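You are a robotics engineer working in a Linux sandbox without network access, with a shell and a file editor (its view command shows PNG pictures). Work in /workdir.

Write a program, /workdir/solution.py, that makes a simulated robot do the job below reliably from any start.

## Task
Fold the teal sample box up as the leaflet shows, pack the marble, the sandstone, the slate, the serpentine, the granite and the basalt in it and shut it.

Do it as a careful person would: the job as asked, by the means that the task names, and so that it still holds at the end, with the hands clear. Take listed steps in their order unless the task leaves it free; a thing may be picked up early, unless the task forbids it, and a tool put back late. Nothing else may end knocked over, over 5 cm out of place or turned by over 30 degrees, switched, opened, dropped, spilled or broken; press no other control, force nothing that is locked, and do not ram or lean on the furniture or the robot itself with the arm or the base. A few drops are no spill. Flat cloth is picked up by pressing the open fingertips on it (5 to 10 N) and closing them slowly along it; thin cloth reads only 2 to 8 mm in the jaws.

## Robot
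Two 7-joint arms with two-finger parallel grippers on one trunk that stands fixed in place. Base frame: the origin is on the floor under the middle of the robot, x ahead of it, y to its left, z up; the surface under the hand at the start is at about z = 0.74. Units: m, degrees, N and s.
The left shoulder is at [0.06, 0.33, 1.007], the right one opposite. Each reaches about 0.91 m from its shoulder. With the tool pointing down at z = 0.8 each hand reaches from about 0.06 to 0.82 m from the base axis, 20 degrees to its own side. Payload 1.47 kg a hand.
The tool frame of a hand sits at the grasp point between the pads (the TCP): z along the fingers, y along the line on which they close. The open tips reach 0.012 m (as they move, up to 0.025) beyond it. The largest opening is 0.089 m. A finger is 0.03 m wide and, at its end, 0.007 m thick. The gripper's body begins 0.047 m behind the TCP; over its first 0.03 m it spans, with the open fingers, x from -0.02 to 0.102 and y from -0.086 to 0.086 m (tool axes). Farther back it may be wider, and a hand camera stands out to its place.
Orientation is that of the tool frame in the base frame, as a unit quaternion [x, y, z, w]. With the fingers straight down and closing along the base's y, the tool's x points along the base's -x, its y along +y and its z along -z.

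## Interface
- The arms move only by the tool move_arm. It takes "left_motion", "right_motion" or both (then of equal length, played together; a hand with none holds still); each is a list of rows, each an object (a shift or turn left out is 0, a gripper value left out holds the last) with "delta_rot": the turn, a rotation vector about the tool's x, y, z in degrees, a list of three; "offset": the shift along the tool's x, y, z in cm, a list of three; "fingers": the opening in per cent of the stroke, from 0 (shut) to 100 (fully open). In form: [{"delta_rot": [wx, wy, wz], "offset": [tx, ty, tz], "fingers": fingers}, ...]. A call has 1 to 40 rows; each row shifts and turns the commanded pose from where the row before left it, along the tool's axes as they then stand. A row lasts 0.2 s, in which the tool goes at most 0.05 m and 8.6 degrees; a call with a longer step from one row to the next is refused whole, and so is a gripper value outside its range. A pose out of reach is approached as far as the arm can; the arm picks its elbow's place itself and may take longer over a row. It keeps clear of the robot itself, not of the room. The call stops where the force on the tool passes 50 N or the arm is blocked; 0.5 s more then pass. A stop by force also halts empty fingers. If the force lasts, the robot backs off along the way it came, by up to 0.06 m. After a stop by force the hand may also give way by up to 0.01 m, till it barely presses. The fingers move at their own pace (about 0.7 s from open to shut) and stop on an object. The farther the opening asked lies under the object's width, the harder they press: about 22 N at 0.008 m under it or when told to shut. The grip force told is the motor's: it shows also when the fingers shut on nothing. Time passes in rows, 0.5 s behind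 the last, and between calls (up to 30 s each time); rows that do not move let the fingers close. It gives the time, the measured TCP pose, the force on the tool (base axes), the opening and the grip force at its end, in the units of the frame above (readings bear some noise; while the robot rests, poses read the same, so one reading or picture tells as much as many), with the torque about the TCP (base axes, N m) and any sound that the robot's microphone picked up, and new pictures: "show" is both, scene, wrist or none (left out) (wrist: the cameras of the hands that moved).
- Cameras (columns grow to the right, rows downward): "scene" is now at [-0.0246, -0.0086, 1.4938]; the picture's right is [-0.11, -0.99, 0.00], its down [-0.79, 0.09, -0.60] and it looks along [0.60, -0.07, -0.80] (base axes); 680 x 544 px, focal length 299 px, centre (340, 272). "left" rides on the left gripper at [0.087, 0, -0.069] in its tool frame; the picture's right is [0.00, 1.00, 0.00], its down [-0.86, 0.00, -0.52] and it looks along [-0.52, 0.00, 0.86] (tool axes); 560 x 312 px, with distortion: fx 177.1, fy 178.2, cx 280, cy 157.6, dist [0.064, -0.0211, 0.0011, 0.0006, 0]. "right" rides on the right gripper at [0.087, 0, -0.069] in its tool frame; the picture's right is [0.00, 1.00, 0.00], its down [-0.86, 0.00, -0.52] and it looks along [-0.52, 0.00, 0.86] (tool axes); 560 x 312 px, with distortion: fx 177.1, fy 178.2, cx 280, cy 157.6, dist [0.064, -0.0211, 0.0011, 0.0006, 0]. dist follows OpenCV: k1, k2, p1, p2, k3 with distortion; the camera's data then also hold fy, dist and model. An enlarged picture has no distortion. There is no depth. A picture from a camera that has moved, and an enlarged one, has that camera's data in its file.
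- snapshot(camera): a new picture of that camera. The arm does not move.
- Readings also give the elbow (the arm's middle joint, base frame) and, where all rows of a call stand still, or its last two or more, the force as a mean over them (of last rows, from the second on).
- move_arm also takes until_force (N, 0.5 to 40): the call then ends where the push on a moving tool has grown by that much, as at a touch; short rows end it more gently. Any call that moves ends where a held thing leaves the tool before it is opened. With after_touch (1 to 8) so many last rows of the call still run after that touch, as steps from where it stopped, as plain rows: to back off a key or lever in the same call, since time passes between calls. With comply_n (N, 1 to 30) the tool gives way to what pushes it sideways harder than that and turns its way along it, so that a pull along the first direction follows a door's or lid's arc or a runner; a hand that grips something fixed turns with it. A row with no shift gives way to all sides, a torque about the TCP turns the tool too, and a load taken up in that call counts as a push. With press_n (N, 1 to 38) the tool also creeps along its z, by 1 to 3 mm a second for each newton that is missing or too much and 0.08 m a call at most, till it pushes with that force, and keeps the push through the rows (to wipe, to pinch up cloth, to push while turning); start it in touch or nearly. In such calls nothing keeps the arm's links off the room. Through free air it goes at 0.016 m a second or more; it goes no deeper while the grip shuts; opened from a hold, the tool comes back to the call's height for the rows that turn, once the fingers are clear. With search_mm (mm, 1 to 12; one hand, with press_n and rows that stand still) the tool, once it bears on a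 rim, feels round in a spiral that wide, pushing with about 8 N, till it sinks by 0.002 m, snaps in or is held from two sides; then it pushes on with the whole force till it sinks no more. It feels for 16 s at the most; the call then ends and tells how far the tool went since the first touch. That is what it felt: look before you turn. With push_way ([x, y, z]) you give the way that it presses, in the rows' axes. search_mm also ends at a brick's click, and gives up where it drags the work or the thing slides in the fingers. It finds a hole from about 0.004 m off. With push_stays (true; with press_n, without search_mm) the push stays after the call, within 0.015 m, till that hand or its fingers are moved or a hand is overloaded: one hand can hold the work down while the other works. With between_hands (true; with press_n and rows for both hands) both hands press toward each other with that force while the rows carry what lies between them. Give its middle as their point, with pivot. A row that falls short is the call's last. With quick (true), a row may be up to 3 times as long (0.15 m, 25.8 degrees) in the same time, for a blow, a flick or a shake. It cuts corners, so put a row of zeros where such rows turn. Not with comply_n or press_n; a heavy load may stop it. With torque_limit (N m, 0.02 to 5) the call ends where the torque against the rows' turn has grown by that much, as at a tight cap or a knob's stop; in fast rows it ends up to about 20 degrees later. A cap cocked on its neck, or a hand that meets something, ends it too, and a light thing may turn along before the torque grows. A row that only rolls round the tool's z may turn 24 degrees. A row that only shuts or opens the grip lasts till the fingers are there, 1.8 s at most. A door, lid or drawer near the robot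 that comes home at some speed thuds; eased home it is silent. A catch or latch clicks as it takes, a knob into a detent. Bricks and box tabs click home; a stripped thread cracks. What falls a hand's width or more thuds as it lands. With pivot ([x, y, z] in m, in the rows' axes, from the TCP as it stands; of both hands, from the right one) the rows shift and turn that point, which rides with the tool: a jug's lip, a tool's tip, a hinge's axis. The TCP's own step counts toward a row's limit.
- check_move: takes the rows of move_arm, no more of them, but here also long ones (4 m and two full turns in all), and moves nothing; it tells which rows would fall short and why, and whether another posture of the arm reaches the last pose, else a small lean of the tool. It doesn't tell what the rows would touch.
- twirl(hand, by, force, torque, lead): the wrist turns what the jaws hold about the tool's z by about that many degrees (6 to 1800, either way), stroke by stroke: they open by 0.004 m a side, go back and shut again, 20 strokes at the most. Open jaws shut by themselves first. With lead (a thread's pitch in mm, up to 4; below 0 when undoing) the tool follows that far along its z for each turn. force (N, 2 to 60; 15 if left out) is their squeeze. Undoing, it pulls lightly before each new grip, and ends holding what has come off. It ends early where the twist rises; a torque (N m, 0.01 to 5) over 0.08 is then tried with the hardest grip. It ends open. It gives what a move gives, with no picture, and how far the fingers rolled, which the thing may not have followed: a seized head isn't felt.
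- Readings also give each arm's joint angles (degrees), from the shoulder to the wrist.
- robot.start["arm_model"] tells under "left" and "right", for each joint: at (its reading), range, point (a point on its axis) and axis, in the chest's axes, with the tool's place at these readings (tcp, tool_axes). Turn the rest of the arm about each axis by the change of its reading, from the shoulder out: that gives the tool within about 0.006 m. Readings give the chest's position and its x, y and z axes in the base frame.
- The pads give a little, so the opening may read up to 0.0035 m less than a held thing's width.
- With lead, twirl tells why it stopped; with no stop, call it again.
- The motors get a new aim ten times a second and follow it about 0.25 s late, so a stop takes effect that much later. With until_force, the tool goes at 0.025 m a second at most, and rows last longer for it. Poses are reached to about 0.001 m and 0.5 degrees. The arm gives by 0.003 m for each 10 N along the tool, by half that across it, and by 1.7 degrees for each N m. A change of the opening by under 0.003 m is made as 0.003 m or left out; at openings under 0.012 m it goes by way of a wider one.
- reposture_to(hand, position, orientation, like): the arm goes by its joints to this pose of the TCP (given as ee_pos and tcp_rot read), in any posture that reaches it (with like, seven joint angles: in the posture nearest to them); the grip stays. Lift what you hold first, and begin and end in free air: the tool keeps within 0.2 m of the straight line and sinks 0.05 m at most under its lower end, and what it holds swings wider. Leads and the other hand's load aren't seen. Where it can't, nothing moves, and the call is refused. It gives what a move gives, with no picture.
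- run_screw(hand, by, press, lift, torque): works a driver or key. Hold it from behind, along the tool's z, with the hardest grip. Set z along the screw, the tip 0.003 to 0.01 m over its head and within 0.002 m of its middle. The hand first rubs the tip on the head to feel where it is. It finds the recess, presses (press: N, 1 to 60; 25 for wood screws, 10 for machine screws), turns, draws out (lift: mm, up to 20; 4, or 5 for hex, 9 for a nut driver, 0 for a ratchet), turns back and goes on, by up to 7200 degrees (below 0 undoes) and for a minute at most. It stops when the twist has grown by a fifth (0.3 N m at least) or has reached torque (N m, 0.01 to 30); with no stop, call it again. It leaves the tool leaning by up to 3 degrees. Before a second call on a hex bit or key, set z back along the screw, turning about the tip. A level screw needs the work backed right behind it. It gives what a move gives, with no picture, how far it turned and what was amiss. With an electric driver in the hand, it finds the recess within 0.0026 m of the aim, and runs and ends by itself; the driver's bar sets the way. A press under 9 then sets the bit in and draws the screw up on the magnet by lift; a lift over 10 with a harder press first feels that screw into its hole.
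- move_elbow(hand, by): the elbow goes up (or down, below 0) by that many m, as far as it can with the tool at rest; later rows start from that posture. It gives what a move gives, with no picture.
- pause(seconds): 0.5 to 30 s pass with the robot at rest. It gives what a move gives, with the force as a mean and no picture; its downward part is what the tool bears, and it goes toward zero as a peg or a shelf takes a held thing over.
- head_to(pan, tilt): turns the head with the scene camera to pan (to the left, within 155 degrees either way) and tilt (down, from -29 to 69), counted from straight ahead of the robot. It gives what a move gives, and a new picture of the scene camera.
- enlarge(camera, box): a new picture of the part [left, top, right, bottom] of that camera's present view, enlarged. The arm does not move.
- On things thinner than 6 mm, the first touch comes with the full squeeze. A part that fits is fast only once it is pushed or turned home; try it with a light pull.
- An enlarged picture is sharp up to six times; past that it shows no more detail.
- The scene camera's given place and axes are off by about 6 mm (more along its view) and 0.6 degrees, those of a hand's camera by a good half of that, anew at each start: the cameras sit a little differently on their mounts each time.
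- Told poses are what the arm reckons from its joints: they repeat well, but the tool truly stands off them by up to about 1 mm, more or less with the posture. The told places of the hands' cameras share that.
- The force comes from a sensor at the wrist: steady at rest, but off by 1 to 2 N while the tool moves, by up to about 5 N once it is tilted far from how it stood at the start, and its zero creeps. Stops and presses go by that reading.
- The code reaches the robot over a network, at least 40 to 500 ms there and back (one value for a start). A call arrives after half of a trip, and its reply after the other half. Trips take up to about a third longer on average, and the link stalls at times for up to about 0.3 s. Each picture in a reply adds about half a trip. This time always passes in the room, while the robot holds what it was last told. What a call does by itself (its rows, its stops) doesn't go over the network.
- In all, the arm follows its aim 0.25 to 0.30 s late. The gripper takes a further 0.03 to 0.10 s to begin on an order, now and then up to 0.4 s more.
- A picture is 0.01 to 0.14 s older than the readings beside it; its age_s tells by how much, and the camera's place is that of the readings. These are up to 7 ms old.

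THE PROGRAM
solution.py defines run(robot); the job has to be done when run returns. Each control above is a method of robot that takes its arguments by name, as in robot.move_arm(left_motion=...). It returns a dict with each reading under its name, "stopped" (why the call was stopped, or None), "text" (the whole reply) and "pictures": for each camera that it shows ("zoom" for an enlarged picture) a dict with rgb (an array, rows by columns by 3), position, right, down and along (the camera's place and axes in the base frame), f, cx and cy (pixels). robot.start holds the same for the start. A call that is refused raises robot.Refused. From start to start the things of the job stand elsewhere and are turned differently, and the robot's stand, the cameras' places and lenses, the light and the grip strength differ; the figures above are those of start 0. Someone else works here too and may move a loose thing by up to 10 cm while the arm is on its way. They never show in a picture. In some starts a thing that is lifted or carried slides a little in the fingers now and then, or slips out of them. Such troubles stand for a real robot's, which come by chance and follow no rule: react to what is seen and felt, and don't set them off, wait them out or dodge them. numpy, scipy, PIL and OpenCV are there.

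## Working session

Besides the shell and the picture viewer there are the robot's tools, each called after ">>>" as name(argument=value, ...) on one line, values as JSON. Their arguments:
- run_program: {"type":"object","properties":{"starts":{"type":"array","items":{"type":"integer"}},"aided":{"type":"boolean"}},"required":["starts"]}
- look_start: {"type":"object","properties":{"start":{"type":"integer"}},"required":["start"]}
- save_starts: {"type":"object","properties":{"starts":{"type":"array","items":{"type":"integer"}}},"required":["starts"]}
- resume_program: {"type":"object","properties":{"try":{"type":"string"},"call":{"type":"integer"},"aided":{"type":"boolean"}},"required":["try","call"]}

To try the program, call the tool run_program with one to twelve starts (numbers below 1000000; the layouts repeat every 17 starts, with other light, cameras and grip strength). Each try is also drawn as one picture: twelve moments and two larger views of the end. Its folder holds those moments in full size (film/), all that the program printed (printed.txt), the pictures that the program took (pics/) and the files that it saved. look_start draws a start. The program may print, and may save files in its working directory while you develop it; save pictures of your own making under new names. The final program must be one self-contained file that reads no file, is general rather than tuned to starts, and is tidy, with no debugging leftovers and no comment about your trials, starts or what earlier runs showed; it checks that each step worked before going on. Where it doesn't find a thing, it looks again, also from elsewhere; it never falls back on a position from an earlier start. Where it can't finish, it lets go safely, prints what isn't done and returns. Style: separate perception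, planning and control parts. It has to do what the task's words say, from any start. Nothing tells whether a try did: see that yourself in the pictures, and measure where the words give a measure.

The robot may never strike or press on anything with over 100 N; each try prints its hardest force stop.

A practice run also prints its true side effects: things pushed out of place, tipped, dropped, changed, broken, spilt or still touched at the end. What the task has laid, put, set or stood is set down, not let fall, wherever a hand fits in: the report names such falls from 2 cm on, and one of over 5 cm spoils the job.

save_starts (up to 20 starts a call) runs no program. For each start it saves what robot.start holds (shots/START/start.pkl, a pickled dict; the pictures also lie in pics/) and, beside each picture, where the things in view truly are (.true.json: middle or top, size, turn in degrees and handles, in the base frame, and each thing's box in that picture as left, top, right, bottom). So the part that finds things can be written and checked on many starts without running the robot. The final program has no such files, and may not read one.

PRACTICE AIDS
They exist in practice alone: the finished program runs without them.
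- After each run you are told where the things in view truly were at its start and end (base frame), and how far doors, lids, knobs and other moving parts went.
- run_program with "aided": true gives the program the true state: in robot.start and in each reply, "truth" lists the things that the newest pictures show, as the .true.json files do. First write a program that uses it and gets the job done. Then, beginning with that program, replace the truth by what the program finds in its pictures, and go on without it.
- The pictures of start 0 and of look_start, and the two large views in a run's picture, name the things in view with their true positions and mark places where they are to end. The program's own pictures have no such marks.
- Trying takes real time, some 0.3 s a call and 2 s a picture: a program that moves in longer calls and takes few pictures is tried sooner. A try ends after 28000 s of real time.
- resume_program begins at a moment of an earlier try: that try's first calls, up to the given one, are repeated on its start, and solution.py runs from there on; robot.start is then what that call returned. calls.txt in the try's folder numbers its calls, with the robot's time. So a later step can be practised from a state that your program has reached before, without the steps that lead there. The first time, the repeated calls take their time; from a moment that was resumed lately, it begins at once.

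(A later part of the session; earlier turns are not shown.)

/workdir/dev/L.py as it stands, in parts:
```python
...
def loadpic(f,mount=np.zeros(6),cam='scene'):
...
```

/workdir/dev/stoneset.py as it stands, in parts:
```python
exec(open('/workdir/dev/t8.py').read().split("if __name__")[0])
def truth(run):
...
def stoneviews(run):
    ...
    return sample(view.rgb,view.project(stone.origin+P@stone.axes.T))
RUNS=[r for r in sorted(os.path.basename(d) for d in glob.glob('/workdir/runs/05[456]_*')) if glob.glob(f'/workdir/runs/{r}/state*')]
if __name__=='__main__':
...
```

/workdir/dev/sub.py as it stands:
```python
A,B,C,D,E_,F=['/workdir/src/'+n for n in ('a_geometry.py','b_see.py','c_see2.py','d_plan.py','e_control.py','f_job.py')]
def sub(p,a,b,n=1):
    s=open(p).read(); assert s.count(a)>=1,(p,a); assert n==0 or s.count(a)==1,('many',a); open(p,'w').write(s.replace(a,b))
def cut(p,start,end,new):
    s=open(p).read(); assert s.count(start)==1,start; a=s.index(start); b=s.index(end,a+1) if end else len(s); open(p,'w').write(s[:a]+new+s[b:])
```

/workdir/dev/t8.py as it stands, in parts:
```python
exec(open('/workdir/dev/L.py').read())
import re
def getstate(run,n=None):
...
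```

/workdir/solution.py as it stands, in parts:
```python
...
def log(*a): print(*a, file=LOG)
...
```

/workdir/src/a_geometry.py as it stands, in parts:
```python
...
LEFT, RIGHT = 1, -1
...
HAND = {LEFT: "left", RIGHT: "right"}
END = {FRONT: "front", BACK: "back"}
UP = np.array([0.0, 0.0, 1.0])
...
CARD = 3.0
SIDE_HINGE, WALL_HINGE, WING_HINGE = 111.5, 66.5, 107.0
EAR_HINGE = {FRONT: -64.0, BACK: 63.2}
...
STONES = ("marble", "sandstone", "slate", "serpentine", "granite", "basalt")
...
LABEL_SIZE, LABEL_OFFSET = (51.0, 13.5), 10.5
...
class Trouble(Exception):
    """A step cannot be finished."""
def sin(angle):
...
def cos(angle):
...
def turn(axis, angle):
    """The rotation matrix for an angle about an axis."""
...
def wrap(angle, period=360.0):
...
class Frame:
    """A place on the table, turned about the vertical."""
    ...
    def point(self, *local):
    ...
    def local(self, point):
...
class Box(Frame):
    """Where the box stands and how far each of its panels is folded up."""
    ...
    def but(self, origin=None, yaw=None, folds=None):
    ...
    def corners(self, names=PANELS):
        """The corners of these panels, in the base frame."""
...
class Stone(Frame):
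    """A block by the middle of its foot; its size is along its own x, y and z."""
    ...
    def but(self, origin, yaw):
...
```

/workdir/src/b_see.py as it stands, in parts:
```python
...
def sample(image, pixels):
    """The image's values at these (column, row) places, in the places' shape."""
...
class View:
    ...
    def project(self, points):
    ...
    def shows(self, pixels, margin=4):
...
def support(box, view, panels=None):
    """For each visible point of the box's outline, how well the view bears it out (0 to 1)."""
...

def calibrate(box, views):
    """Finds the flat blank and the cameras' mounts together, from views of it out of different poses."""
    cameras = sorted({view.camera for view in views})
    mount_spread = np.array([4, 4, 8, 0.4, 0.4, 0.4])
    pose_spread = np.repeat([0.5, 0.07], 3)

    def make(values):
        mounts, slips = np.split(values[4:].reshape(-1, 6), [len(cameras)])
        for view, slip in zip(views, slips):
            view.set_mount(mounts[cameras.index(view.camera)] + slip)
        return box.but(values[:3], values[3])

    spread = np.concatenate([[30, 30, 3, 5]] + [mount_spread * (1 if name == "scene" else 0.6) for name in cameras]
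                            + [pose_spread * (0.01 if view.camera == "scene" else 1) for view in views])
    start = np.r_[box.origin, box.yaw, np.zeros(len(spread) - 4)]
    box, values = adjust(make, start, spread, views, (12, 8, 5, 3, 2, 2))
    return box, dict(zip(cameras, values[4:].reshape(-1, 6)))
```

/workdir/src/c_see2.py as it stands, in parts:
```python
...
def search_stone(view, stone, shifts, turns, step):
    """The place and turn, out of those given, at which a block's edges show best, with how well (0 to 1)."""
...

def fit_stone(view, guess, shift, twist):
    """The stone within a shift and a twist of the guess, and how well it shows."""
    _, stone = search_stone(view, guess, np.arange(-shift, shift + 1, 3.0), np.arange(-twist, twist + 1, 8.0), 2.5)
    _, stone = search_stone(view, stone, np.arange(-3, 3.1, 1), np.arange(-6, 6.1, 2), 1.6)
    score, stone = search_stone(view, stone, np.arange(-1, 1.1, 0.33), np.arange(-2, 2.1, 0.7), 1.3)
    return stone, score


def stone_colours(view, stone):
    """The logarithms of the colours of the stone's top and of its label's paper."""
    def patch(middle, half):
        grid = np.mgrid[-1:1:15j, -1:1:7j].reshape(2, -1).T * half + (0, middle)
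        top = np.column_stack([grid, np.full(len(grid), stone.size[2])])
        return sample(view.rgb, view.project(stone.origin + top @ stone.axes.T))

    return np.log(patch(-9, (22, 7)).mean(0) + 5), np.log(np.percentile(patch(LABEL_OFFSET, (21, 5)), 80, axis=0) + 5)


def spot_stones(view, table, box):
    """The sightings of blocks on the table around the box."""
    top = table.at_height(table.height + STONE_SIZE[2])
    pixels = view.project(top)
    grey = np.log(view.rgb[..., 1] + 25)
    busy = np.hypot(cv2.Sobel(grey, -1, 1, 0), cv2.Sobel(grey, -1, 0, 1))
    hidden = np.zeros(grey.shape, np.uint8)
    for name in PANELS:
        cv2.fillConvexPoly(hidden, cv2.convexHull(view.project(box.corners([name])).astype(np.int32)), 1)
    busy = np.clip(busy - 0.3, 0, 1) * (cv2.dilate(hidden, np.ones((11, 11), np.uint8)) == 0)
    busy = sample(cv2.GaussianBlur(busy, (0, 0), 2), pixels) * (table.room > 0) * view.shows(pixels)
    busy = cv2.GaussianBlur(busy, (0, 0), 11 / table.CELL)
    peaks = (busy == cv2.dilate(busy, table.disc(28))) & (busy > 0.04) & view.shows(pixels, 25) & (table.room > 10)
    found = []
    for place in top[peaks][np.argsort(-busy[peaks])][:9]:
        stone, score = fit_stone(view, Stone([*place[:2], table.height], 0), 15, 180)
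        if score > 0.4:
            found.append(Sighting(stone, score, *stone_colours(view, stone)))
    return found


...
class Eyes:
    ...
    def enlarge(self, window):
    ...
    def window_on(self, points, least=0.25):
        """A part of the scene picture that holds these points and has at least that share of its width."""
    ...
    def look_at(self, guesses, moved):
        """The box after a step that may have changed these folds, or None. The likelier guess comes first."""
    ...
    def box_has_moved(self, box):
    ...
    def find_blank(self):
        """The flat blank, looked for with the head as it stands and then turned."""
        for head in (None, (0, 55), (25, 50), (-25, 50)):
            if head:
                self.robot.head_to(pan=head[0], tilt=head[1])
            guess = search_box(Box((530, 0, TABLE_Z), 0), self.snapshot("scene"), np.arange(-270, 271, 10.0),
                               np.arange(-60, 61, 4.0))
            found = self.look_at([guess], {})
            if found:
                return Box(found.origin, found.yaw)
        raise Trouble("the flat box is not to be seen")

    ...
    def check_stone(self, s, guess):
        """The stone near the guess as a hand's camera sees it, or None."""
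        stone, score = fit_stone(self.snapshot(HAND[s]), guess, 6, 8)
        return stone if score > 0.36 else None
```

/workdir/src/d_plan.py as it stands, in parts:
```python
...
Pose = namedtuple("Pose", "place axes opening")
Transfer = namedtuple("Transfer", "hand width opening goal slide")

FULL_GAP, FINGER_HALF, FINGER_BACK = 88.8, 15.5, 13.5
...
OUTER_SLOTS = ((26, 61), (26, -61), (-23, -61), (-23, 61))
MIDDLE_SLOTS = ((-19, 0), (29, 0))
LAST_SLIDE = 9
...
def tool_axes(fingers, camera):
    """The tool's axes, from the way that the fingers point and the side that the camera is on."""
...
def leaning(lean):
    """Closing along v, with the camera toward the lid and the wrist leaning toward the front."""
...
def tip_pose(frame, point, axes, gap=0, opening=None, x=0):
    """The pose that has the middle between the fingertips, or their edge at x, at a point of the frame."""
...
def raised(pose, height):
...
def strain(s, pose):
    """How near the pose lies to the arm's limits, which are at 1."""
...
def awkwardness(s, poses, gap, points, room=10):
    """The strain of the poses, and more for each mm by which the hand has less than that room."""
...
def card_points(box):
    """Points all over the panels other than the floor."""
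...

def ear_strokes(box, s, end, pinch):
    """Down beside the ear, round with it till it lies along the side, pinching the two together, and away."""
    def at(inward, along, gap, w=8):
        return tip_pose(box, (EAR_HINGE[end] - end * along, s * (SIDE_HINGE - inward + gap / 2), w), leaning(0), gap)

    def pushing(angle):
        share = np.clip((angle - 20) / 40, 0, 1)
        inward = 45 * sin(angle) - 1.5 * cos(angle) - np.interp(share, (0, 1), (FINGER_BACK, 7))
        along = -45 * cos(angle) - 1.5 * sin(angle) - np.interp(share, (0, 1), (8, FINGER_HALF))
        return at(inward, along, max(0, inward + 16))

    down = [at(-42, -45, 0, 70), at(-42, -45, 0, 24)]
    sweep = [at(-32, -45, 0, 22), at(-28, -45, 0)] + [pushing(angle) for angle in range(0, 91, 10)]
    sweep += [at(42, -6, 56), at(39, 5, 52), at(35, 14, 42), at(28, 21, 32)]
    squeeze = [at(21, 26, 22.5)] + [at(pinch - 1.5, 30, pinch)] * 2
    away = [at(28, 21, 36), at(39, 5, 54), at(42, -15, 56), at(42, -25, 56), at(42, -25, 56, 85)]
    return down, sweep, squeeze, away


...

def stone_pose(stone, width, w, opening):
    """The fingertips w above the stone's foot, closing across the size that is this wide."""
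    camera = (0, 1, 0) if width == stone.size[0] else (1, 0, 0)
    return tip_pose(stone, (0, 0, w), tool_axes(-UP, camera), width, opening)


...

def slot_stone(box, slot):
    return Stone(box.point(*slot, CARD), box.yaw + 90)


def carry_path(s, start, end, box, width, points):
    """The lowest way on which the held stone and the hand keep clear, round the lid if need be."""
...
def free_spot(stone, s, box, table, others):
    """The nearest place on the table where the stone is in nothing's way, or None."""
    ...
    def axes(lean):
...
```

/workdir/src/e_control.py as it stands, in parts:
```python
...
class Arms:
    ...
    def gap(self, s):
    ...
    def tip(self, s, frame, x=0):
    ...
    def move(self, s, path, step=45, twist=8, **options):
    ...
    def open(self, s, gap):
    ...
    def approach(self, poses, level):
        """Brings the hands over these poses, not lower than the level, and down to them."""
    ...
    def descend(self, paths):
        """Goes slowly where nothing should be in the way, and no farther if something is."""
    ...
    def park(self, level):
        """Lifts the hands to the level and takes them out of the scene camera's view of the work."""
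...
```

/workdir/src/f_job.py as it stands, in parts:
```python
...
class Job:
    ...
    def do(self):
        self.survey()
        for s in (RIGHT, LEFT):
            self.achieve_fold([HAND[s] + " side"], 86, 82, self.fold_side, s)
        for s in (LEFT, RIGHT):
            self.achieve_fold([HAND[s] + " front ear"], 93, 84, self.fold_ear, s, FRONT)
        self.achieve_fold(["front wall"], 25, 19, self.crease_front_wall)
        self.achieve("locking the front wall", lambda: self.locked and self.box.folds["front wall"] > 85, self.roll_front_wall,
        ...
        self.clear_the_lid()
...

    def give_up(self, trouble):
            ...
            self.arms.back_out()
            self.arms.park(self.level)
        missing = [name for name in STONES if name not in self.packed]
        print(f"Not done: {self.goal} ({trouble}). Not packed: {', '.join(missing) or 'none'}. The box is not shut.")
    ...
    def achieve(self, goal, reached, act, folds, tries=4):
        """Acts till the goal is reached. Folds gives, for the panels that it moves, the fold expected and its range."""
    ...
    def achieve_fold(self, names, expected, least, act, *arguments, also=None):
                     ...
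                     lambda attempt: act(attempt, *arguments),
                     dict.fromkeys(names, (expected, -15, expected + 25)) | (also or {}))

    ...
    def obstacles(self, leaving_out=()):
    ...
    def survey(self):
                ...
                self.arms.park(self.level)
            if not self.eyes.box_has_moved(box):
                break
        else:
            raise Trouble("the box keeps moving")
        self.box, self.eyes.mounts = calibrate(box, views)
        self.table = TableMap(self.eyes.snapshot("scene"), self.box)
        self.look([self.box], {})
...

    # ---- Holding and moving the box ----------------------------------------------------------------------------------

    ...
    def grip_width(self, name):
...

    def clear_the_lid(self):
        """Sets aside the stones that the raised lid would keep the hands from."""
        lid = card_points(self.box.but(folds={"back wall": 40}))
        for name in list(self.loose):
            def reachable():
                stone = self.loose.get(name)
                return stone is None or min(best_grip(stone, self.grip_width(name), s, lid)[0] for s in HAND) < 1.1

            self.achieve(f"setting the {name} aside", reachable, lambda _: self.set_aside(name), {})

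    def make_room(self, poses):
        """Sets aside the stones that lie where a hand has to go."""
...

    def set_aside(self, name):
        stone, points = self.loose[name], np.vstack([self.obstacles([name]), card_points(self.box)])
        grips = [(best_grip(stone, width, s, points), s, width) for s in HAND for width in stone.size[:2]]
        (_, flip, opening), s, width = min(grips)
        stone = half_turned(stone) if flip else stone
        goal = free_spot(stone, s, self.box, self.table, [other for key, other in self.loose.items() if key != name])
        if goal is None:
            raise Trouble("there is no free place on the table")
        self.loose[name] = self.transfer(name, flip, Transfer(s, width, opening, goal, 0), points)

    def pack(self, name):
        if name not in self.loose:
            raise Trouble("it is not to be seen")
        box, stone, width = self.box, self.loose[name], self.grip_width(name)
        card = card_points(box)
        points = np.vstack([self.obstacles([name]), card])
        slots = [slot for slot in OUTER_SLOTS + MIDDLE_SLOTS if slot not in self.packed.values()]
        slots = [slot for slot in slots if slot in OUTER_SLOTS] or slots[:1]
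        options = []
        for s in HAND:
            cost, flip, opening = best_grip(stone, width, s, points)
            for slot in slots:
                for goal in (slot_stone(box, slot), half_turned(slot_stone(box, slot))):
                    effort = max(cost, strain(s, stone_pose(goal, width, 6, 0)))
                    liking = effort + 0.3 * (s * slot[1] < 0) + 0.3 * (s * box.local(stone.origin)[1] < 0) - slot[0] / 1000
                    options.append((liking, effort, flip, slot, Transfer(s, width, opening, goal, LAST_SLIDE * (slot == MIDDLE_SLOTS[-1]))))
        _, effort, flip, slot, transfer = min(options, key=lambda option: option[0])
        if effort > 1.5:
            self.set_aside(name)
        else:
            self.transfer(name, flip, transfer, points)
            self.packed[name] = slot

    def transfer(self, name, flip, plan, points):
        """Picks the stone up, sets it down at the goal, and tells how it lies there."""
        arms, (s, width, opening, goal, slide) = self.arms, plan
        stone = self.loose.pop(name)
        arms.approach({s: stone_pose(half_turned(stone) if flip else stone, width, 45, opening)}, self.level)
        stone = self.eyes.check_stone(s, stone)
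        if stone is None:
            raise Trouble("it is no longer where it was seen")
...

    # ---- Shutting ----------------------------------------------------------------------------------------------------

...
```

View /workdir/v/a.png

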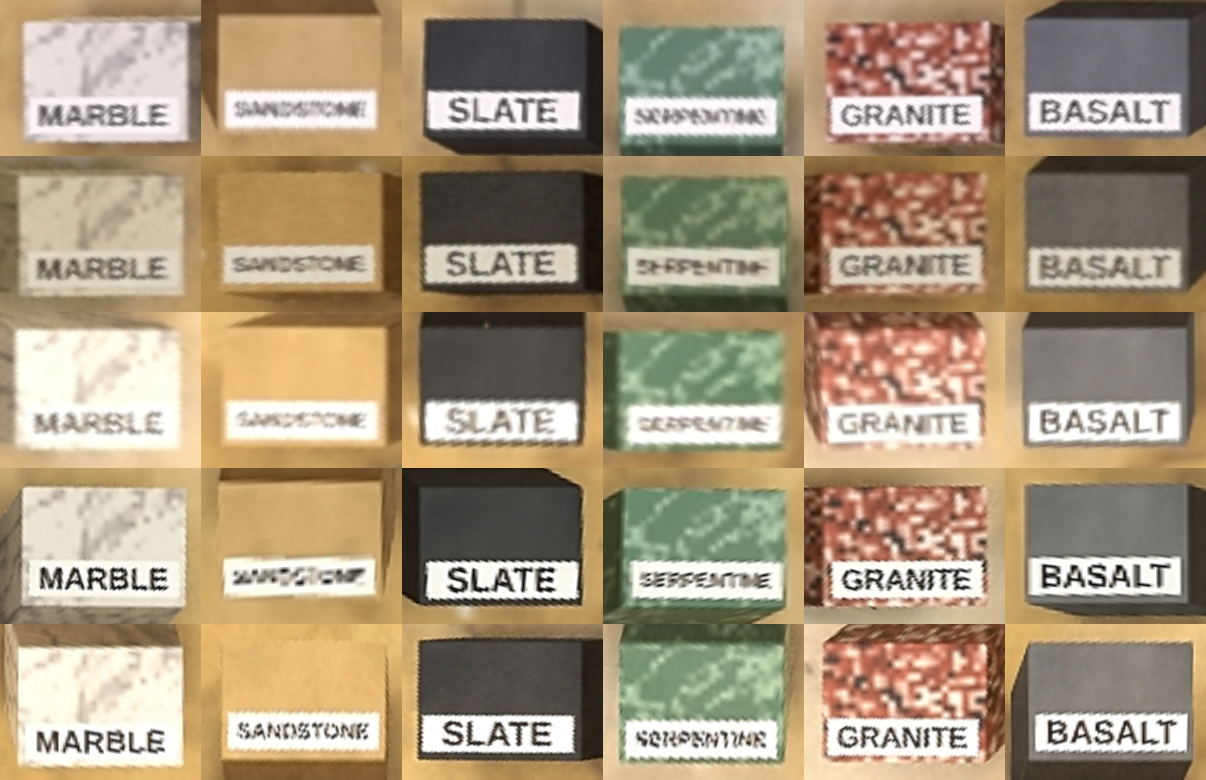

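```bash
cd /workdir && cat > dev/t9.py <<'E'
exec(open('/workdir/dev/stoneset.py').read().split("if __name__")[0])
print(cv2.__version__)
def lettering(name,font=cv2.FONT_HERSHEY_SIMPLEX,th=8,blur=0.7):
    sheet=np.zeros((120,900),np.uint8); cv2.putText(sheet,name.upper(),(10,100),font,3,255,th)
    x,y,w,h=cv2.boundingRect(sheet); H=min(8.3,44*h/w); W=H*w/h
    H=min(8.3,55/len(name)); W=min(44,7.4*len(name))
    lab=np.zeros((120,490),np.float32); a=cv2.resize(sheet[y:y+h,x:x+w],(int(W*10),int(H*10)),interpolation=cv2.INTER_AREA)
    r,c=(np.array(lab.shape)-a.shape)//2; lab[r:r+a.shape[0],c:c+a.shape[1]]=a
    return -cv2.resize(cv2.GaussianBlur(lab,(0,0),blur*10),(49,12),interpolation=cv2.INTER_AREA)
def read(view,guess,shift,twist,names,L):
    grey=cv2.GaussianBlur(view.rgb[...,1],(0,0),0.6*view.focal[0]/np.linalg.norm(guess.origin-view.place))
    g=np.mgrid[-5.5-shift:6+shift,-24-shift:24.5+shift]; P=np.dstack([-g[1],g[0]+LABEL_OFFSET,np.full(g[0].shape,20.)])
    best={n:(-1,None) for n in names}
    for yaw in guess.yaw+np.arange(-twist,twist+1,4):
        f=Frame(guess.origin,yaw); patch=sample(grey,view.project(f.origin+P@f.axes.T))
        for n in names:
            _,sc,_,(c,r)=cv2.minMaxLoc(cv2.matchTemplate(patch,L[n],cv2.TM_CCOEFF_NORMED))
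            if sc>best[n][0]: best[n]=(sc,guess.but(f.point(shift-c,r-shift,0),yaw))
    return best
data=[]
for run in RUNS:
    st,t,V=stoneviews(run); T=truth(run)
    for name in STONES:
        s=Stone([*(np.array(T[name]['centre'][:2])*1000),740],T[name]['yaw']+180)
        v=[v for v in V if v.shows(v.project(s.origin),30)][0]; data.append((name,s,v))
for font,th in ((0,6),(0,10),(2,8)):
  L={n:lettering(n,font,th) for n in STONES}; R={n:[] for n in STONES}; t0=time.time()
  for name,s,v in data:
    b=read(v,s.but(s.origin+(5,-4,0),1),16,180,STONES,L); sc,f=b[name]
    R[name].append((sc,max(b[n][0] for n in STONES if n!=name),np.linalg.norm(f.origin-s.origin),abs(wrap(f.yaw-s.yaw))))
  print(font,th,(time.time()-t0)/len(data))
  for n in STONES: r=np.array(R[n]); print('  ',n,'own',r[:,0].min().round(2),r[:,0].mean().round(2),'other',r[:,1].mean().round(2),'marg',(r[:,0]-r[:,1]).min().round(2),'err',r[:,2].max().round(1),r[:,3].max().round(1))
E
python3 dev/t9.py
```

```text
Traceback (most recent call last):
  File "/workdir/dev/t9.py", line 1, in <module>
    exec(open('/workdir/dev/stoneset.py').read().split("if __name__")[0])
    ~~~~^^^^^^^^^^^^^^^^^^^^^^^^^^^^^^^^^^^^^^^^^^^^^^^^^^^^^^^^^^^^^^^^^
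  File "<string>", line 1
    exec(open('/workdir/dev/t8.py').read().split("
                                                 ^
SyntaxError: unterminated string literal (detected at line 1)
```

```bash
cd /workdir && python3 - <<'E'
a=open('dev/t8.py').read().split("if __name__")[0].split('\n',1)[1]
b=open('dev/stoneset.py').read().split('\n',1)[1].split("if __name__")[0]
open('dev/L.py','a').write('\n'+a+b.replace("05[456]_*","05[456]_*"))
s=open('dev/t9.py').read().split('\n',1)[1]; open('dev/t9.py','w').write("exec(open('/workdir/dev/L.py').read())\n"+s)
E
rm dev/t8.py dev/stoneset.py; python3 dev/t9.py
```

```text
4.12.0
0 6 0.03832506140073141
   marble own 0.73 0.77 other 0.69 marg 0.01 err 3.3 3.0
   sandstone own 0.72 0.77 other 0.73 marg -0.02 err 3.3 2.0
   slate own 0.69 0.79 other 0.55 marg 0.11 err 2.6 2.0
   serpentine own 0.72 0.8 other 0.68 marg 0.09 err 2.4 2.0
   granite own 0.66 0.74 other 0.66 marg 0.02 err 2.7 2.0
   basalt own 0.69 0.75 other 0.61 marg -0.06 err 3.2 2.0
0 10 0.038773576418558754
   marble own 0.78 0.83 other 0.71 marg 0.05 err 2.8 2.0
   sandstone own 0.75 0.8 other 0.76 marg -0.02 err 3.3 2.0
   slate own 0.7 0.82 other 0.57 marg 0.12 err 2.6 2.0
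   serpentine own 0.74 0.83 other 0.72 marg 0.08 err 2.4 2.0
   granite own 0.7 0.79 other 0.67 marg 0.06 err 3.0 2.0
   basalt own 0.72 0.79 other 0.63 marg -0.04 err 3.2 2.0
2 8 0.038324532409509025
   marble own 0.76 0.82 other 0.7 marg 0.04 err 2.8 3.0
   sandstone own 0.74 0.8 other 0.75 marg -0.01 err 3.4 2.0
   slate own 0.71 0.8 other 0.56 marg 0.12 err 2.6 2.0
   serpentine own 0.73 0.82 other 0.72 marg 0.08 err 2.4 2.0
   granite own 0.65 0.74 other 0.65 marg 0.03 err 3.0 2.0
   basalt own 0.7 0.77 other 0.67 marg -0.05 err 3.2 3.0
```

```bash
cd /workdir && cat > /tmp/ed.py <<'E'
exec(open('/workdir/dev/sub.py').read())
# lettering
cut(C,"def fit_stone(","def stone_colours(",'''def lettering(name):
    """A likeness of the name as it is printed on a label, a cell for each mm."""
    sheet = cv2.putText(np.zeros((120, 900), np.uint8), name.upper(), (10, 100), cv2.FONT_HERSHEY_SIMPLEX, 3, 255, 10)
    left, top, width, height = cv2.boundingRect(sheet)
    ink = cv2.resize(sheet[top:top + height, left:left + width], (min(440, 74 * len(name)), min(83, 550 // len(name))))
    rim = (np.array([120, 490]) - ink.shape) // 2
    label = cv2.GaussianBlur(np.pad(ink.astype(np.float32), np.column_stack([rim, rim])), (0, 0), 7)
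    return -cv2.resize(label, (49, 12), interpolation=cv2.INTER_AREA)


LETTERINGS = [lettering(name) for name in STONES]


def search_label(view, stone, shift, twist):
    """The place and turn, within a shift and a twist, at which a stone's name shows best, with how well (up to 1)."""
    grey = cv2.GaussianBlur(view.rgb[..., 1], (0, 0), 0.6 * view.focal[0] / np.linalg.norm(stone.origin - view.place))
    rows, columns = np.mgrid[-5.5 - shift:6 + shift, -24 - shift:24.5 + shift]
    top = np.dstack([-columns, rows + LABEL_OFFSET, np.full(rows.shape, stone.size[2])])
    best = (-1, stone)
    for yaw in stone.yaw + np.arange(-twist, twist + 1, 4):
        trial = stone.but(stone.origin, yaw)
        patch = sample(grey, view.project(trial.origin + top @ trial.axes.T))
        for letters in LETTERINGS:
            _, score, _, (column, row) = cv2.minMaxLoc(cv2.matchTemplate(patch, letters, cv2.TM_CCOEFF_NORMED))
            if score > best[0]:
                best = (score, trial.but(trial.point(shift - column, row - shift, 0), yaw))
    return best


def fit_stone(view, guess, shift, twist):
    """The stone within a shift and a twist of the guess, by its label or else by its edges, and how well it shows."""
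    legible, stone = search_label(view, guess, shift, twist)
    if legible < 0.65:
        _, stone = search_stone(view, guess, np.arange(-shift, shift + 1, 3.0), np.arange(-twist, twist + 1, 8.0), 2.5)
        _, stone = search_stone(view, stone, np.arange(-3, 3.1, 1), np.arange(-6, 6.1, 2), 1.6)
    score, stone = search_stone(view, stone, np.arange(-1.33, 1.4, 0.33), np.arange(-2.8, 2.9, 0.7), 1.3)
    return stone, score + max(0, legible - 0.6)


''')
E
python3 /tmp/ed.py && cat > dev/t9.py <<'E'
exec(open('/workdir/dev/L.py').read())
good={n:[] for n in STONES}; bad=[]; t0=time.time(); nv=0
_sl=search_label; last=[0]
def search_label(*a):
    r=_sl(*a); last.append(r[0]); return r
_fs=fit_stone; LEG={}
def fit_stone(*a):
    r=_fs(*a); LEG[id(r[0])]=last[-1]; return r
for run in RUNS:
    st,t,V=stoneviews(run); T=truth(run)
    for v in V[:9]:
        nv+=1
        for s in spot_stones(v,t,Box(*st['box'])):
            d={n:np.linalg.norm(s.stone.origin[:2]-np.array(T[n]['centre'][:2])*1000) for n in STONES}; n=min(d,key=d.get)
            if d[n]<5: good[n].append((s.score,LEG[id(s.stone)],d[n],abs(wrap(s.stone.yaw-T[n]['yaw']-180))))
            else: bad.append((round(s.score,2),round(LEG[id(s.stone)],2),round(d[n]),run[4:]))
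for n in STONES: g=np.array(good[n]); print(n,len(g),g.min(0),g.mean(0),g.max(0))
print(sorted(bad)[::-1][:12],(time.time()-t0)/nv)
# hand views
o=[]
for run in RUNS:
    n,st,t=getstate(run); box=None
    calls=[l.split() for l in open(f'/workdir/runs/{run}/calls.txt')]
    sn=[int(c[0]) for c in calls if len(c)>3 and c[3]=='snapshot']; P=sorted([f for f in glob.glob(f'/workdir/runs/{run}/pics/*.png') if 'zoom' not in f and '/000_' not in f],key=lambda f:int(os.path.basename(f).split('_')[0]))
    pm=dict(zip(sn[::-1],P[::-1]))
    for l in open(f'/workdir/runs/{run}/log.txt'):
        m=re.match(r'\[\d+\] LOOK \(([^)]*)\)',l)
        if m: b=[float(x) for x in m.group(1).split(',')]; box=Box(b[:3],b[3])
        m=re.match(r'\[(\d+)\] CHECK (\w+).*\[([^\]]*)\]$',l.strip())
        if m:
            f=pm[int(m.group(1))]; cam='left' if 'left' in f else 'right'; v=loadpic(f,st['mounts'][cam],cam); p=[float(x) for x in m.group(3).split()]
            s,sc=fit_stone(v,Stone(box.point(*p),0),8,180); o.append((sc,last[-1],np.linalg.norm(s.origin-box.point(*p)),p[2]))
o=np.array(o)
for w in (0,3): q=o[o[:,3]==w]; print(len(q),np.percentile(q[:,:3],[0,5,50,95,100],axis=0).T)
E
python3 dev/t9.py
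```

```text
marble 16 [0.7  0.78 0.4  0.  ] [0.82 0.84 1.16 0.43] [0.89 0.88 2.02 1.1 ]
sandstone 21 [0.58 0.6  0.08 0.  ] [0.83 0.79 0.91 1.31] [0.92 0.84 2.37 5.2 ]
slate 20 [0.9  0.71 0.21 0.  ] [0.99 0.81 1.14 0.68] [1.09 0.9  2.17 1.4 ]
serpentine 22 [0.62 0.52 0.37 0.  ] [0.84 0.77 1.3  0.47] [0.95 0.87 3.46 2.8 ]
granite 21 [0.6  0.52 0.35 0.  ] [0.81 0.75 1.2  0.72] [0.95 0.88 2.08 3.3 ]
basalt 17 [0.86 0.75 0.43 0.  ] [0.93 0.82 1.35 0.46] [0.98 0.86 2.38 1.  ]
[(np.float64(0.48), 0.48, 362, 'start6'), (np.float64(0.48), 0.45, 359, 'start6'), (np.float64(0.46), 0.51, 362, 'start6'), (np.float64(0.46), 0.5, 299, 'start6'), (np.float64(0.45), 0.57, 10, 'start2'), (np.float64(0.45), 0.5, 446, 'start2'), (np.float64(0.44), 0.59, 10, 'start2'), (np.float64(0.44), 0.59, 10, 'start2'), (np.float64(0.44), 0.48, 416, 'start6'), (np.float64(0.44), 0.47, 417, 'start6'), (np.float64(0.43), 0.6, 10, 'start2'), (np.float64(0.43), 0.55, 322, 'start6')] 0.4487793218521845
85 [[0.62 0.72 0.82 1.02 1.09]
 [0.66 0.74 0.82 0.88 0.9 ]
 [0.01 0.01 0.25 0.73 1.33]]
79 [[0.75 0.77 0.92 1.03 1.06]
 [0.65 0.69 0.78 0.87 0.88]
 [0.01 0.01 0.25 1.62 2.  ]]
```

```bash
cd /workdir && sed -i 's/table.height\], 0), 15, 180)/table.height], 0), 24, 180)/' src/c_see2.py && sed -i 's/^# hand views/sys.exit()/' dev/t9.py && python3 dev/t9.py
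```

```text
marble 20 [0.56 0.59 0.01 0.  ] [ 0.76  0.79  1.   36.24] [  0.89   0.88   2.02 180.  ]
sandstone 21 [0.78 0.75 0.08 0.  ] [0.85 0.81 0.95 0.88] [0.92 0.84 2.37 2.1 ]
slate 20 [0.9  0.71 0.21 0.  ] [0.99 0.81 1.14 0.68] [1.09 0.9  2.17 1.4 ]
serpentine 22 [0.8  0.79 0.37 0.  ] [0.89 0.84 1.28 0.51] [0.95 0.88 3.46 2.8 ]
granite 21 [0.75 0.72 0.35 0.  ] [0.83 0.78 1.21 0.7 ] [0.95 0.88 2.08 3.4 ]
basalt 17 [0.86 0.75 0.43 0.  ] [0.93 0.82 1.35 0.46] [0.98 0.86 2.38 1.  ]
[(np.float64(0.48), 0.57, 453, 'start2'), (np.float64(0.48), 0.48, 359, 'start6'), (np.float64(0.47), 0.63, 348, 'start6'), (np.float64(0.46), 0.55, 299, 'start6'), (np.float64(0.43), 0.65, 482, 'start2'), (np.float64(0.41), 0.62, 431, 'start2'), (np.float64(0.4), 0.61, 342, 'start13'), (np.float64(0.4), 0.51, 376, 'start12')] 0.5396088475272769
```

```bash
cd /workdir && cat > dev/t10.py <<'E'
exec(open('/workdir/dev/L.py').read())
_fs=fit_stone; G=[]
def fit_stone(v,g,*a):
    G.append(g.origin); return _fs(v,g,*a)
D={n:[] for n in STONES}
for run in RUNS:
    st,t,V=stoneviews(run); T=truth(run); G.clear()
    for v in V[:2]: spot_stones(v,t,Box(*st['box']))
    for n in STONES:
        c=np.array(T[n]['centre'][:2])*1000; d=[g[:2]-c for g in G]; d=min(d,key=np.linalg.norm); D[n].append(round(float(np.linalg.norm(d))))
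        if run=='056_start2' and n=='marble': print(d, search_label(V[0],Stone([*c,738],0),24,180)[0],search_label(V[0],Stone([*(c+d),738],0),24,180)[0])
print(D)
E
python3 dev/t10.py
```

```text
[-19. -24.] 0.8465551137924194 0.6063632965087891
{'marble': [11, 11, 13, 14, 17, 12, 12, 12, 14, 13, 13, 15, 31, 15, 11, 14], 'sandstone': [15, 13, 14, 13, 22, 13, 14, 12, 14, 14, 13, 15, 15, 13, 16, 11], 'slate': [13, 13, 12, 13, 13, 13, 11, 12, 13, 13, 12, 12, 14, 12, 12, 13], 'serpentine': [20, 15, 20, 10, 18, 11, 12, 17, 16, 13, 10, 11, 11, 10, 14, 13], 'granite': [10, 17, 3, 8, 4, 17, 9, 1, 5, 6, 7, 5, 7, 13, 5, 16], 'basalt': [12, 14, 12, 15, 11, 13, 13, 14, 15, 13, 12, 14, 14, 13, 13, 14]}
```

```bash
cd /workdir && cat > /tmp/ed.py <<'E'
exec(open('/workdir/dev/sub.py').read())
sub(C,"0), 24, 180)","0), 20, 180)")
sub(C,'''    if legible < 0.65:
        _, stone = search_stone(view, guess,''','''    if legible < 0.68:
        legible, stone = search_label(view, guess, 2 * shift, twist)
    if legible < 0.66:
        _, stone = search_stone(view, guess,''')
sub(C,"if score > 0.4:","if score > 0.45:")
sub(C,"return stone if score > 0.36 else None","return stone if score > 0.45 else None")
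# blank with a free mount
cut(C,"            found = self.look_at([guess], {})\n            if found:\n                return Box(found.origin, found.yaw)","        raise Trouble(\"the flat box",
'''            self.window = self.window_on(guess.corners() + (guess.corners() - guess.origin) * (0.1, 0.1, 0))
            self.last_look = self.enlarge(self.window)
            found, _ = calibrate(guess, [self.last_look], 3)
            if np.mean(support(found, self.last_look)) > 0.7:
                return found
''')
sub(B,"def calibrate(box, views):","def calibrate(box, views, height_doubt):")
sub(B,"[[30, 30, 3, 5]]","[[30, 30, height_doubt, 5]]")
sub(F,'''            if not self.eyes.box_has_moved(box):
                break
        else:
            raise Trouble("the box keeps moving")
        self.box, self.eyes.mounts = calibrate(box, views)
''','''            if not self.eyes.box_has_moved(box):
                break
        else:
            raise Trouble("the box keeps moving")
        self.box, self.eyes.mounts = calibrate(box.but([*box.origin[:2], height]), views, 0.1)
''')
sub(F,'''                self.arms.park(self.level)
            if not self.eyes.box_has_moved(box):''','''                if s == RIGHT:
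                    height = self.feel_table(box)
                self.arms.park(self.level)
            if not self.eyes.box_has_moved(box):''')
sub(F,'''    # ---- Holding and moving the box''','''    def feel_table(self, box):
        """The table's height, from a light touch on the flat blank's floor."""
        self.arms.move(RIGHT, [tip_pose(box, (0, 0, w), leaning(0)) for w in (120, 25)])
        if not self.arms.move(RIGHT, [tip_pose(box, (0, 0, -15), leaning(0))], 2, until_force=3):
            raise Trouble("the finger did not reach the box")
        return box.origin[2] + self.arms.tip(RIGHT, box)[2] - CARD + 0.4

    # ---- Holding and moving the box''')
sub(F,'''            self.achieve_fold([HAND[s] + " side"], 86, 82, self.fold_side, s)''',
'''            ears = {f"{HAND[s]} {end} ear": (-13, -35, 5) for end in END.values()}
            self.achieve_fold([HAND[s] + " side"], 84, 80, self.fold_side, s, also=ears)''')
sub(F,"dict.fromkeys(names, (expected, -15, expected + 25))","dict.fromkeys(names, (expected, -30, expected + 25))")
cut(D,"def ear_strokes(","    squeeze = [at(21, 26",'''def ear_strokes(box, s, end, pinch):
    """Down beside the ear, round with it till it lies along the side, pinching the two together, and away."""
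    def at(inward, along, gap, w=8, swing=90):
        middle = (EAR_HINGE[end] - end * along, s * (SIDE_HINGE - inward), w) + gap / 2 * np.array(
            [-end * cos(swing), s * sin(swing), 0])
        return tip_pose(box, middle, turn(UP, end * s * (90 - swing)) @ leaning(0), gap)

    def pushing(angle, w=8):
        swing = np.clip(angle + 10, 10, 90)
        inward = 45 * sin(angle) - 1.5 * cos(angle) - 7 * sin(swing) - FINGER_HALF * cos(swing)
        along = -45 * cos(angle) - 1.5 * sin(angle) + 7 * cos(swing) - FINGER_HALF * sin(swing)
        return at(inward, along, np.interp(angle, (50, 85), (0, 54)), w, swing)

    rest = min(box.folds[f"{HAND[s]} {END[end]} ear"], -13)
    down = [pushing(rest - 14, w) for w in (70, 22)]
    sweep = [pushing(rest - 6, 20)] + [pushing(angle) for angle in np.linspace(rest - 3, 90, 14)]
    sweep += [at(42, -6, 56), at(39, 5, 52), at(35, 14, 42), at(28, 21, 32)]
''')
E
python3 /tmp/ed.py && python3 dev/t9.py && cat > dev/t11.py <<'E'
exec(open('/workdir/dev/L.py').read())
b=Box((500,0,740),0)
for s,e in ((-1,-1),(1,1)):
  d,sw,sq,aw=ear_strokes(b,s,e,18)
  for p in (d+sw)[::2]: print(b.local(p.place),p.axes[:,0],round(p.opening),round(strain(s,p),2))
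E
python3 dev/t11.py
```

```text
marble 20 [0.7  0.78 0.4  0.  ] [0.82 0.84 1.3  0.42] [0.89 0.88 2.02 1.1 ]
sandstone 21 [0.78 0.75 0.08 0.  ] [0.85 0.81 0.94 0.88] [0.92 0.84 2.37 2.1 ]
slate 20 [0.9  0.71 0.21 0.  ] [0.99 0.81 1.14 0.68] [1.09 0.9  2.17 1.4 ]
serpentine 22 [0.8  0.79 0.37 0.  ] [0.89 0.84 1.29 0.48] [0.95 0.88 3.46 2.8 ]
granite 21 [0.75 0.72 0.35 0.  ] [0.83 0.78 1.21 0.7 ] [0.95 0.88 2.08 3.4 ]
basalt 17 [0.86 0.75 0.43 0.  ] [0.93 0.82 1.35 0.46] [0.98 0.86 2.38 1.  ]
[(np.float64(0.52), 0.63, 359, 'start6'), (np.float64(0.47), 0.58, 453, 'start2'), (np.float64(0.46), 0.81, 401, 'start16'), (np.float64(0.46), 0.66, 471, 'start2'), (np.float64(0.46), 0.6, 299, 'start6')] 0.7346751803443545
[ -99.21 -149.75   94.96] [0.17 0.98 0.  ] 0 0
[-101.86 -144.05   44.96] [0.17 0.98 0.  ] 0 0
[-104.17 -135.61   32.96] [0.17 0.98 0.  ] 0 0
[-107.   -123.28   32.96] [0.32 0.95 0.  ] 0 0
[-108.58 -110.73   32.96] [0.57 0.82 0.  ] 0 0
[-106.57  -98.25   32.96] [0.78 0.63 0.  ] 0 0
[-98.94 -92.09  33.6 ] [0.92 0.38 0.  ] 11 0
[-90.7  -95.56  32.91] [0.99 0.11 0.  ] 37 0
[ -81.   -100.5    30.67] [1. 0. 0.] 54 0
[-59.   -98.5   31.01] [1. 0. 0.] 52 0
[-43.   -99.5   33.25] [1. 0. 0.] 32 0
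[ 98.41 149.75  94.96] [0.17 0.98 0.  ] 0 0
[101.06 144.05  44.96] [0.17 0.98 0.  ] 0 0
[103.37 135.61  32.96] [0.17 0.98 0.  ] 0 0
[106.2  123.28  32.96] [0.32 0.95 0.  ] 0 0
[107.78 110.73  32.96] [0.57 0.82 0.  ] 0 0
[105.77  98.25  32.96] [0.78 0.63 0.  ] 0 0
[98.14 92.09 33.6 ] [0.92 0.38 0.  ] 11 0
[89.9  95.56 32.91] [0.99 0.11 0.  ] 37 0
[ 80.2  100.5   30.67] [1. 0. 0.] 54 0
[58.2  98.5  31.01] [1. 0. 0.] 52 0
[42.2  99.5  33.25] [1. 0. 0.] 32 0
```

```bash
cd /workdir && cat > /tmp/ed.py <<'E'
exec(open('/workdir/dev/sub.py').read())
sub(D,'Transfer = namedtuple("Transfer", "hand width opening goal slide")','Grip = namedtuple("Grip", "effort hand width sense lean opening")')
cut(D,"def stone_pose(","def slot_stone(",'''def stone_pose(stone, grip, w, opening=None):
    """The grip on the stone, with the fingertips w above its foot. A leaning hand reaches farther."""
    camera = grip.sense * np.array((0, 1, 0) if grip.width == stone.size[0] else (1, 0, 0))
    tips = w * UP + sin(grip.lean) * (12 * camera + 13 * UP)
    axes = tool_axes(sin(grip.lean) * camera - cos(grip.lean) * UP, camera)
    return tip_pose(stone, tips, axes, grip.width, opening or grip.opening)


def half_turned(stone):
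    return stone.but(stone.origin, stone.yaw + 180)


def best_grip(stone, hands, widths, leans, points):
    """The easiest grip on the stone with one of these hands, across one of these widths, at one of these leans."""
    def rated(grip):
        poses = [stone_pose(stone, grip, w) for w in (6, 30, 60, 170)]
        effort = awkwardness(grip.hand, poses, grip.opening, points, 4)
        return grip._replace(effort=effort + (grip.width + 16 - grip.opening) / 40 + grip.lean / 100)

    return min(rated(Grip(0, s, width, sense, lean, width + spare))
               for s, width, sense, lean, spare in itertools.product(hands, widths, (1, -1), leans, (16, 9)))


''')
cut(F,"    def clear_the_lid(","    def make_room(",'''    def clear_the_lid(self):
        """Sets aside the stones that the raised lid would keep the hands from."""
        lid = card_points(self.box.but(folds={"back wall": 40}))
        for name in list(self.loose):
            def reachable():
                stone = self.loose.get(name)
                return stone is None or best_grip(stone, HAND, [self.grip_width(name)], [0], lid).effort < 0.9

            self.achieve(f"setting the {name} aside", reachable, lambda _: self.set_aside(name), {})

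''')
cut(F,"    def set_aside(","    # ---- Shutting",'''    def set_aside(self, name):
        stone, points = self.loose[name], np.vstack([self.obstacles([name]), card_points(self.box)])
        grip = best_grip(stone, HAND, stone.size[:2], (0, 20, 35), points)
        others = [other for key, other in self.loose.items() if key != name]
        goal = free_spot(stone, grip.hand, self.box, self.table, others)
        if goal is None:
            raise Trouble("there is no free place on the table")
        self.loose[name] = self.transfer(name, grip, goal, 0, points)

    def pack(self, name):
        if name not in self.loose:
            raise Trouble("it is not to be seen")
        box, stone = self.box, self.loose[name]
        points = np.vstack([self.obstacles([name]), card_points(box)])
        slots = [slot for slot in OUTER_SLOTS + MIDDLE_SLOTS if slot not in self.packed.values()]
        slots = [slot for slot in slots if slot in OUTER_SLOTS] or slots[:1]
        options = []
        for s in HAND:
            grip = best_grip(stone, [s], [self.grip_width(name)], [0], points)
            for slot in slots:
                for goal in (slot_stone(box, slot), half_turned(slot_stone(box, slot))):
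                    effort = max(grip.effort, strain(s, stone_pose(goal, grip, 6)))
                    crossings = int(s * slot[1] < 0) + int(s * box.local(stone.origin)[1] < 0)
                    options.append((effort > 0.95, effort + 0.3 * crossings - slot[0] / 1000, grip, slot, goal))
        too_hard, _, grip, slot, goal = min(options, key=lambda option: option[:2])
        if too_hard:
            self.set_aside(name)
        else:
            self.transfer(name, grip, goal, LAST_SLIDE * (slot == MIDDLE_SLOTS[-1]), points)
            self.packed[name] = slot

    def transfer(self, name, grip, goal, slide, points):
        """Picks the stone up, sets it down at the goal, and tells how it lies there."""
        arms, s, width = self.arms, grip.hand, grip.width
        stone = self.loose.pop(name)
        arms.approach({s: stone_pose(stone, grip, 45)}, self.level)
        stone = self.eyes.check_stone(s, stone)
        if stone is None:
            raise Trouble("it is no longer where it was seen")
        arms.descend({s: [stone_pose(stone, grip, w) for w in (32, 6)]})
        squeeze = width - 12
        arms.open(s, squeeze)
        self.check_grip(s, width)

        def over_goal(w, back=0):
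            pose = stone_pose(goal, grip, w, squeeze)
            return pose._replace(place=pose.place + back * self.box.axes[:, 0])

        path = carry_path(s, arms.aim[s], over_goal(6, slide), self.box, width, points)
        arms.move(s, path[:1], 20, holding=True)
        arms.move(s, path[1:], 35, holding=True)
        self.check_grip(s, width)
        arms.move(s, [over_goal(14, slide)], 15, holding=True)
        if slide:
            arms.move(s, [over_goal(9, slide), over_goal(9)], 3, holding=True)
        arms.move(s, [over_goal(3)], 2, holding=True, until_force=4)
        arms.open(s, width + 3.5)
        arms.trail = []
        arms.move(s, [raised(arms.aim[s], 25)], 10)
        arms.move(s, [stone_pose(goal, grip, 58)], 20)
        placed = self.eyes.check_stone(s, goal) or self.eyes.check_stone(s, half_turned(goal))
        if placed is None:
            raise Trouble("it does not lie where it was put")
        return placed

    def check_grip(self, s, width):
        if abs(self.arms.gap(s) - width) > 5:
            raise Trouble("the stone is not in the fingers")

''')
E
python3 /tmp/ed.py && python3 build.py dev
```

```text
(no output)
```

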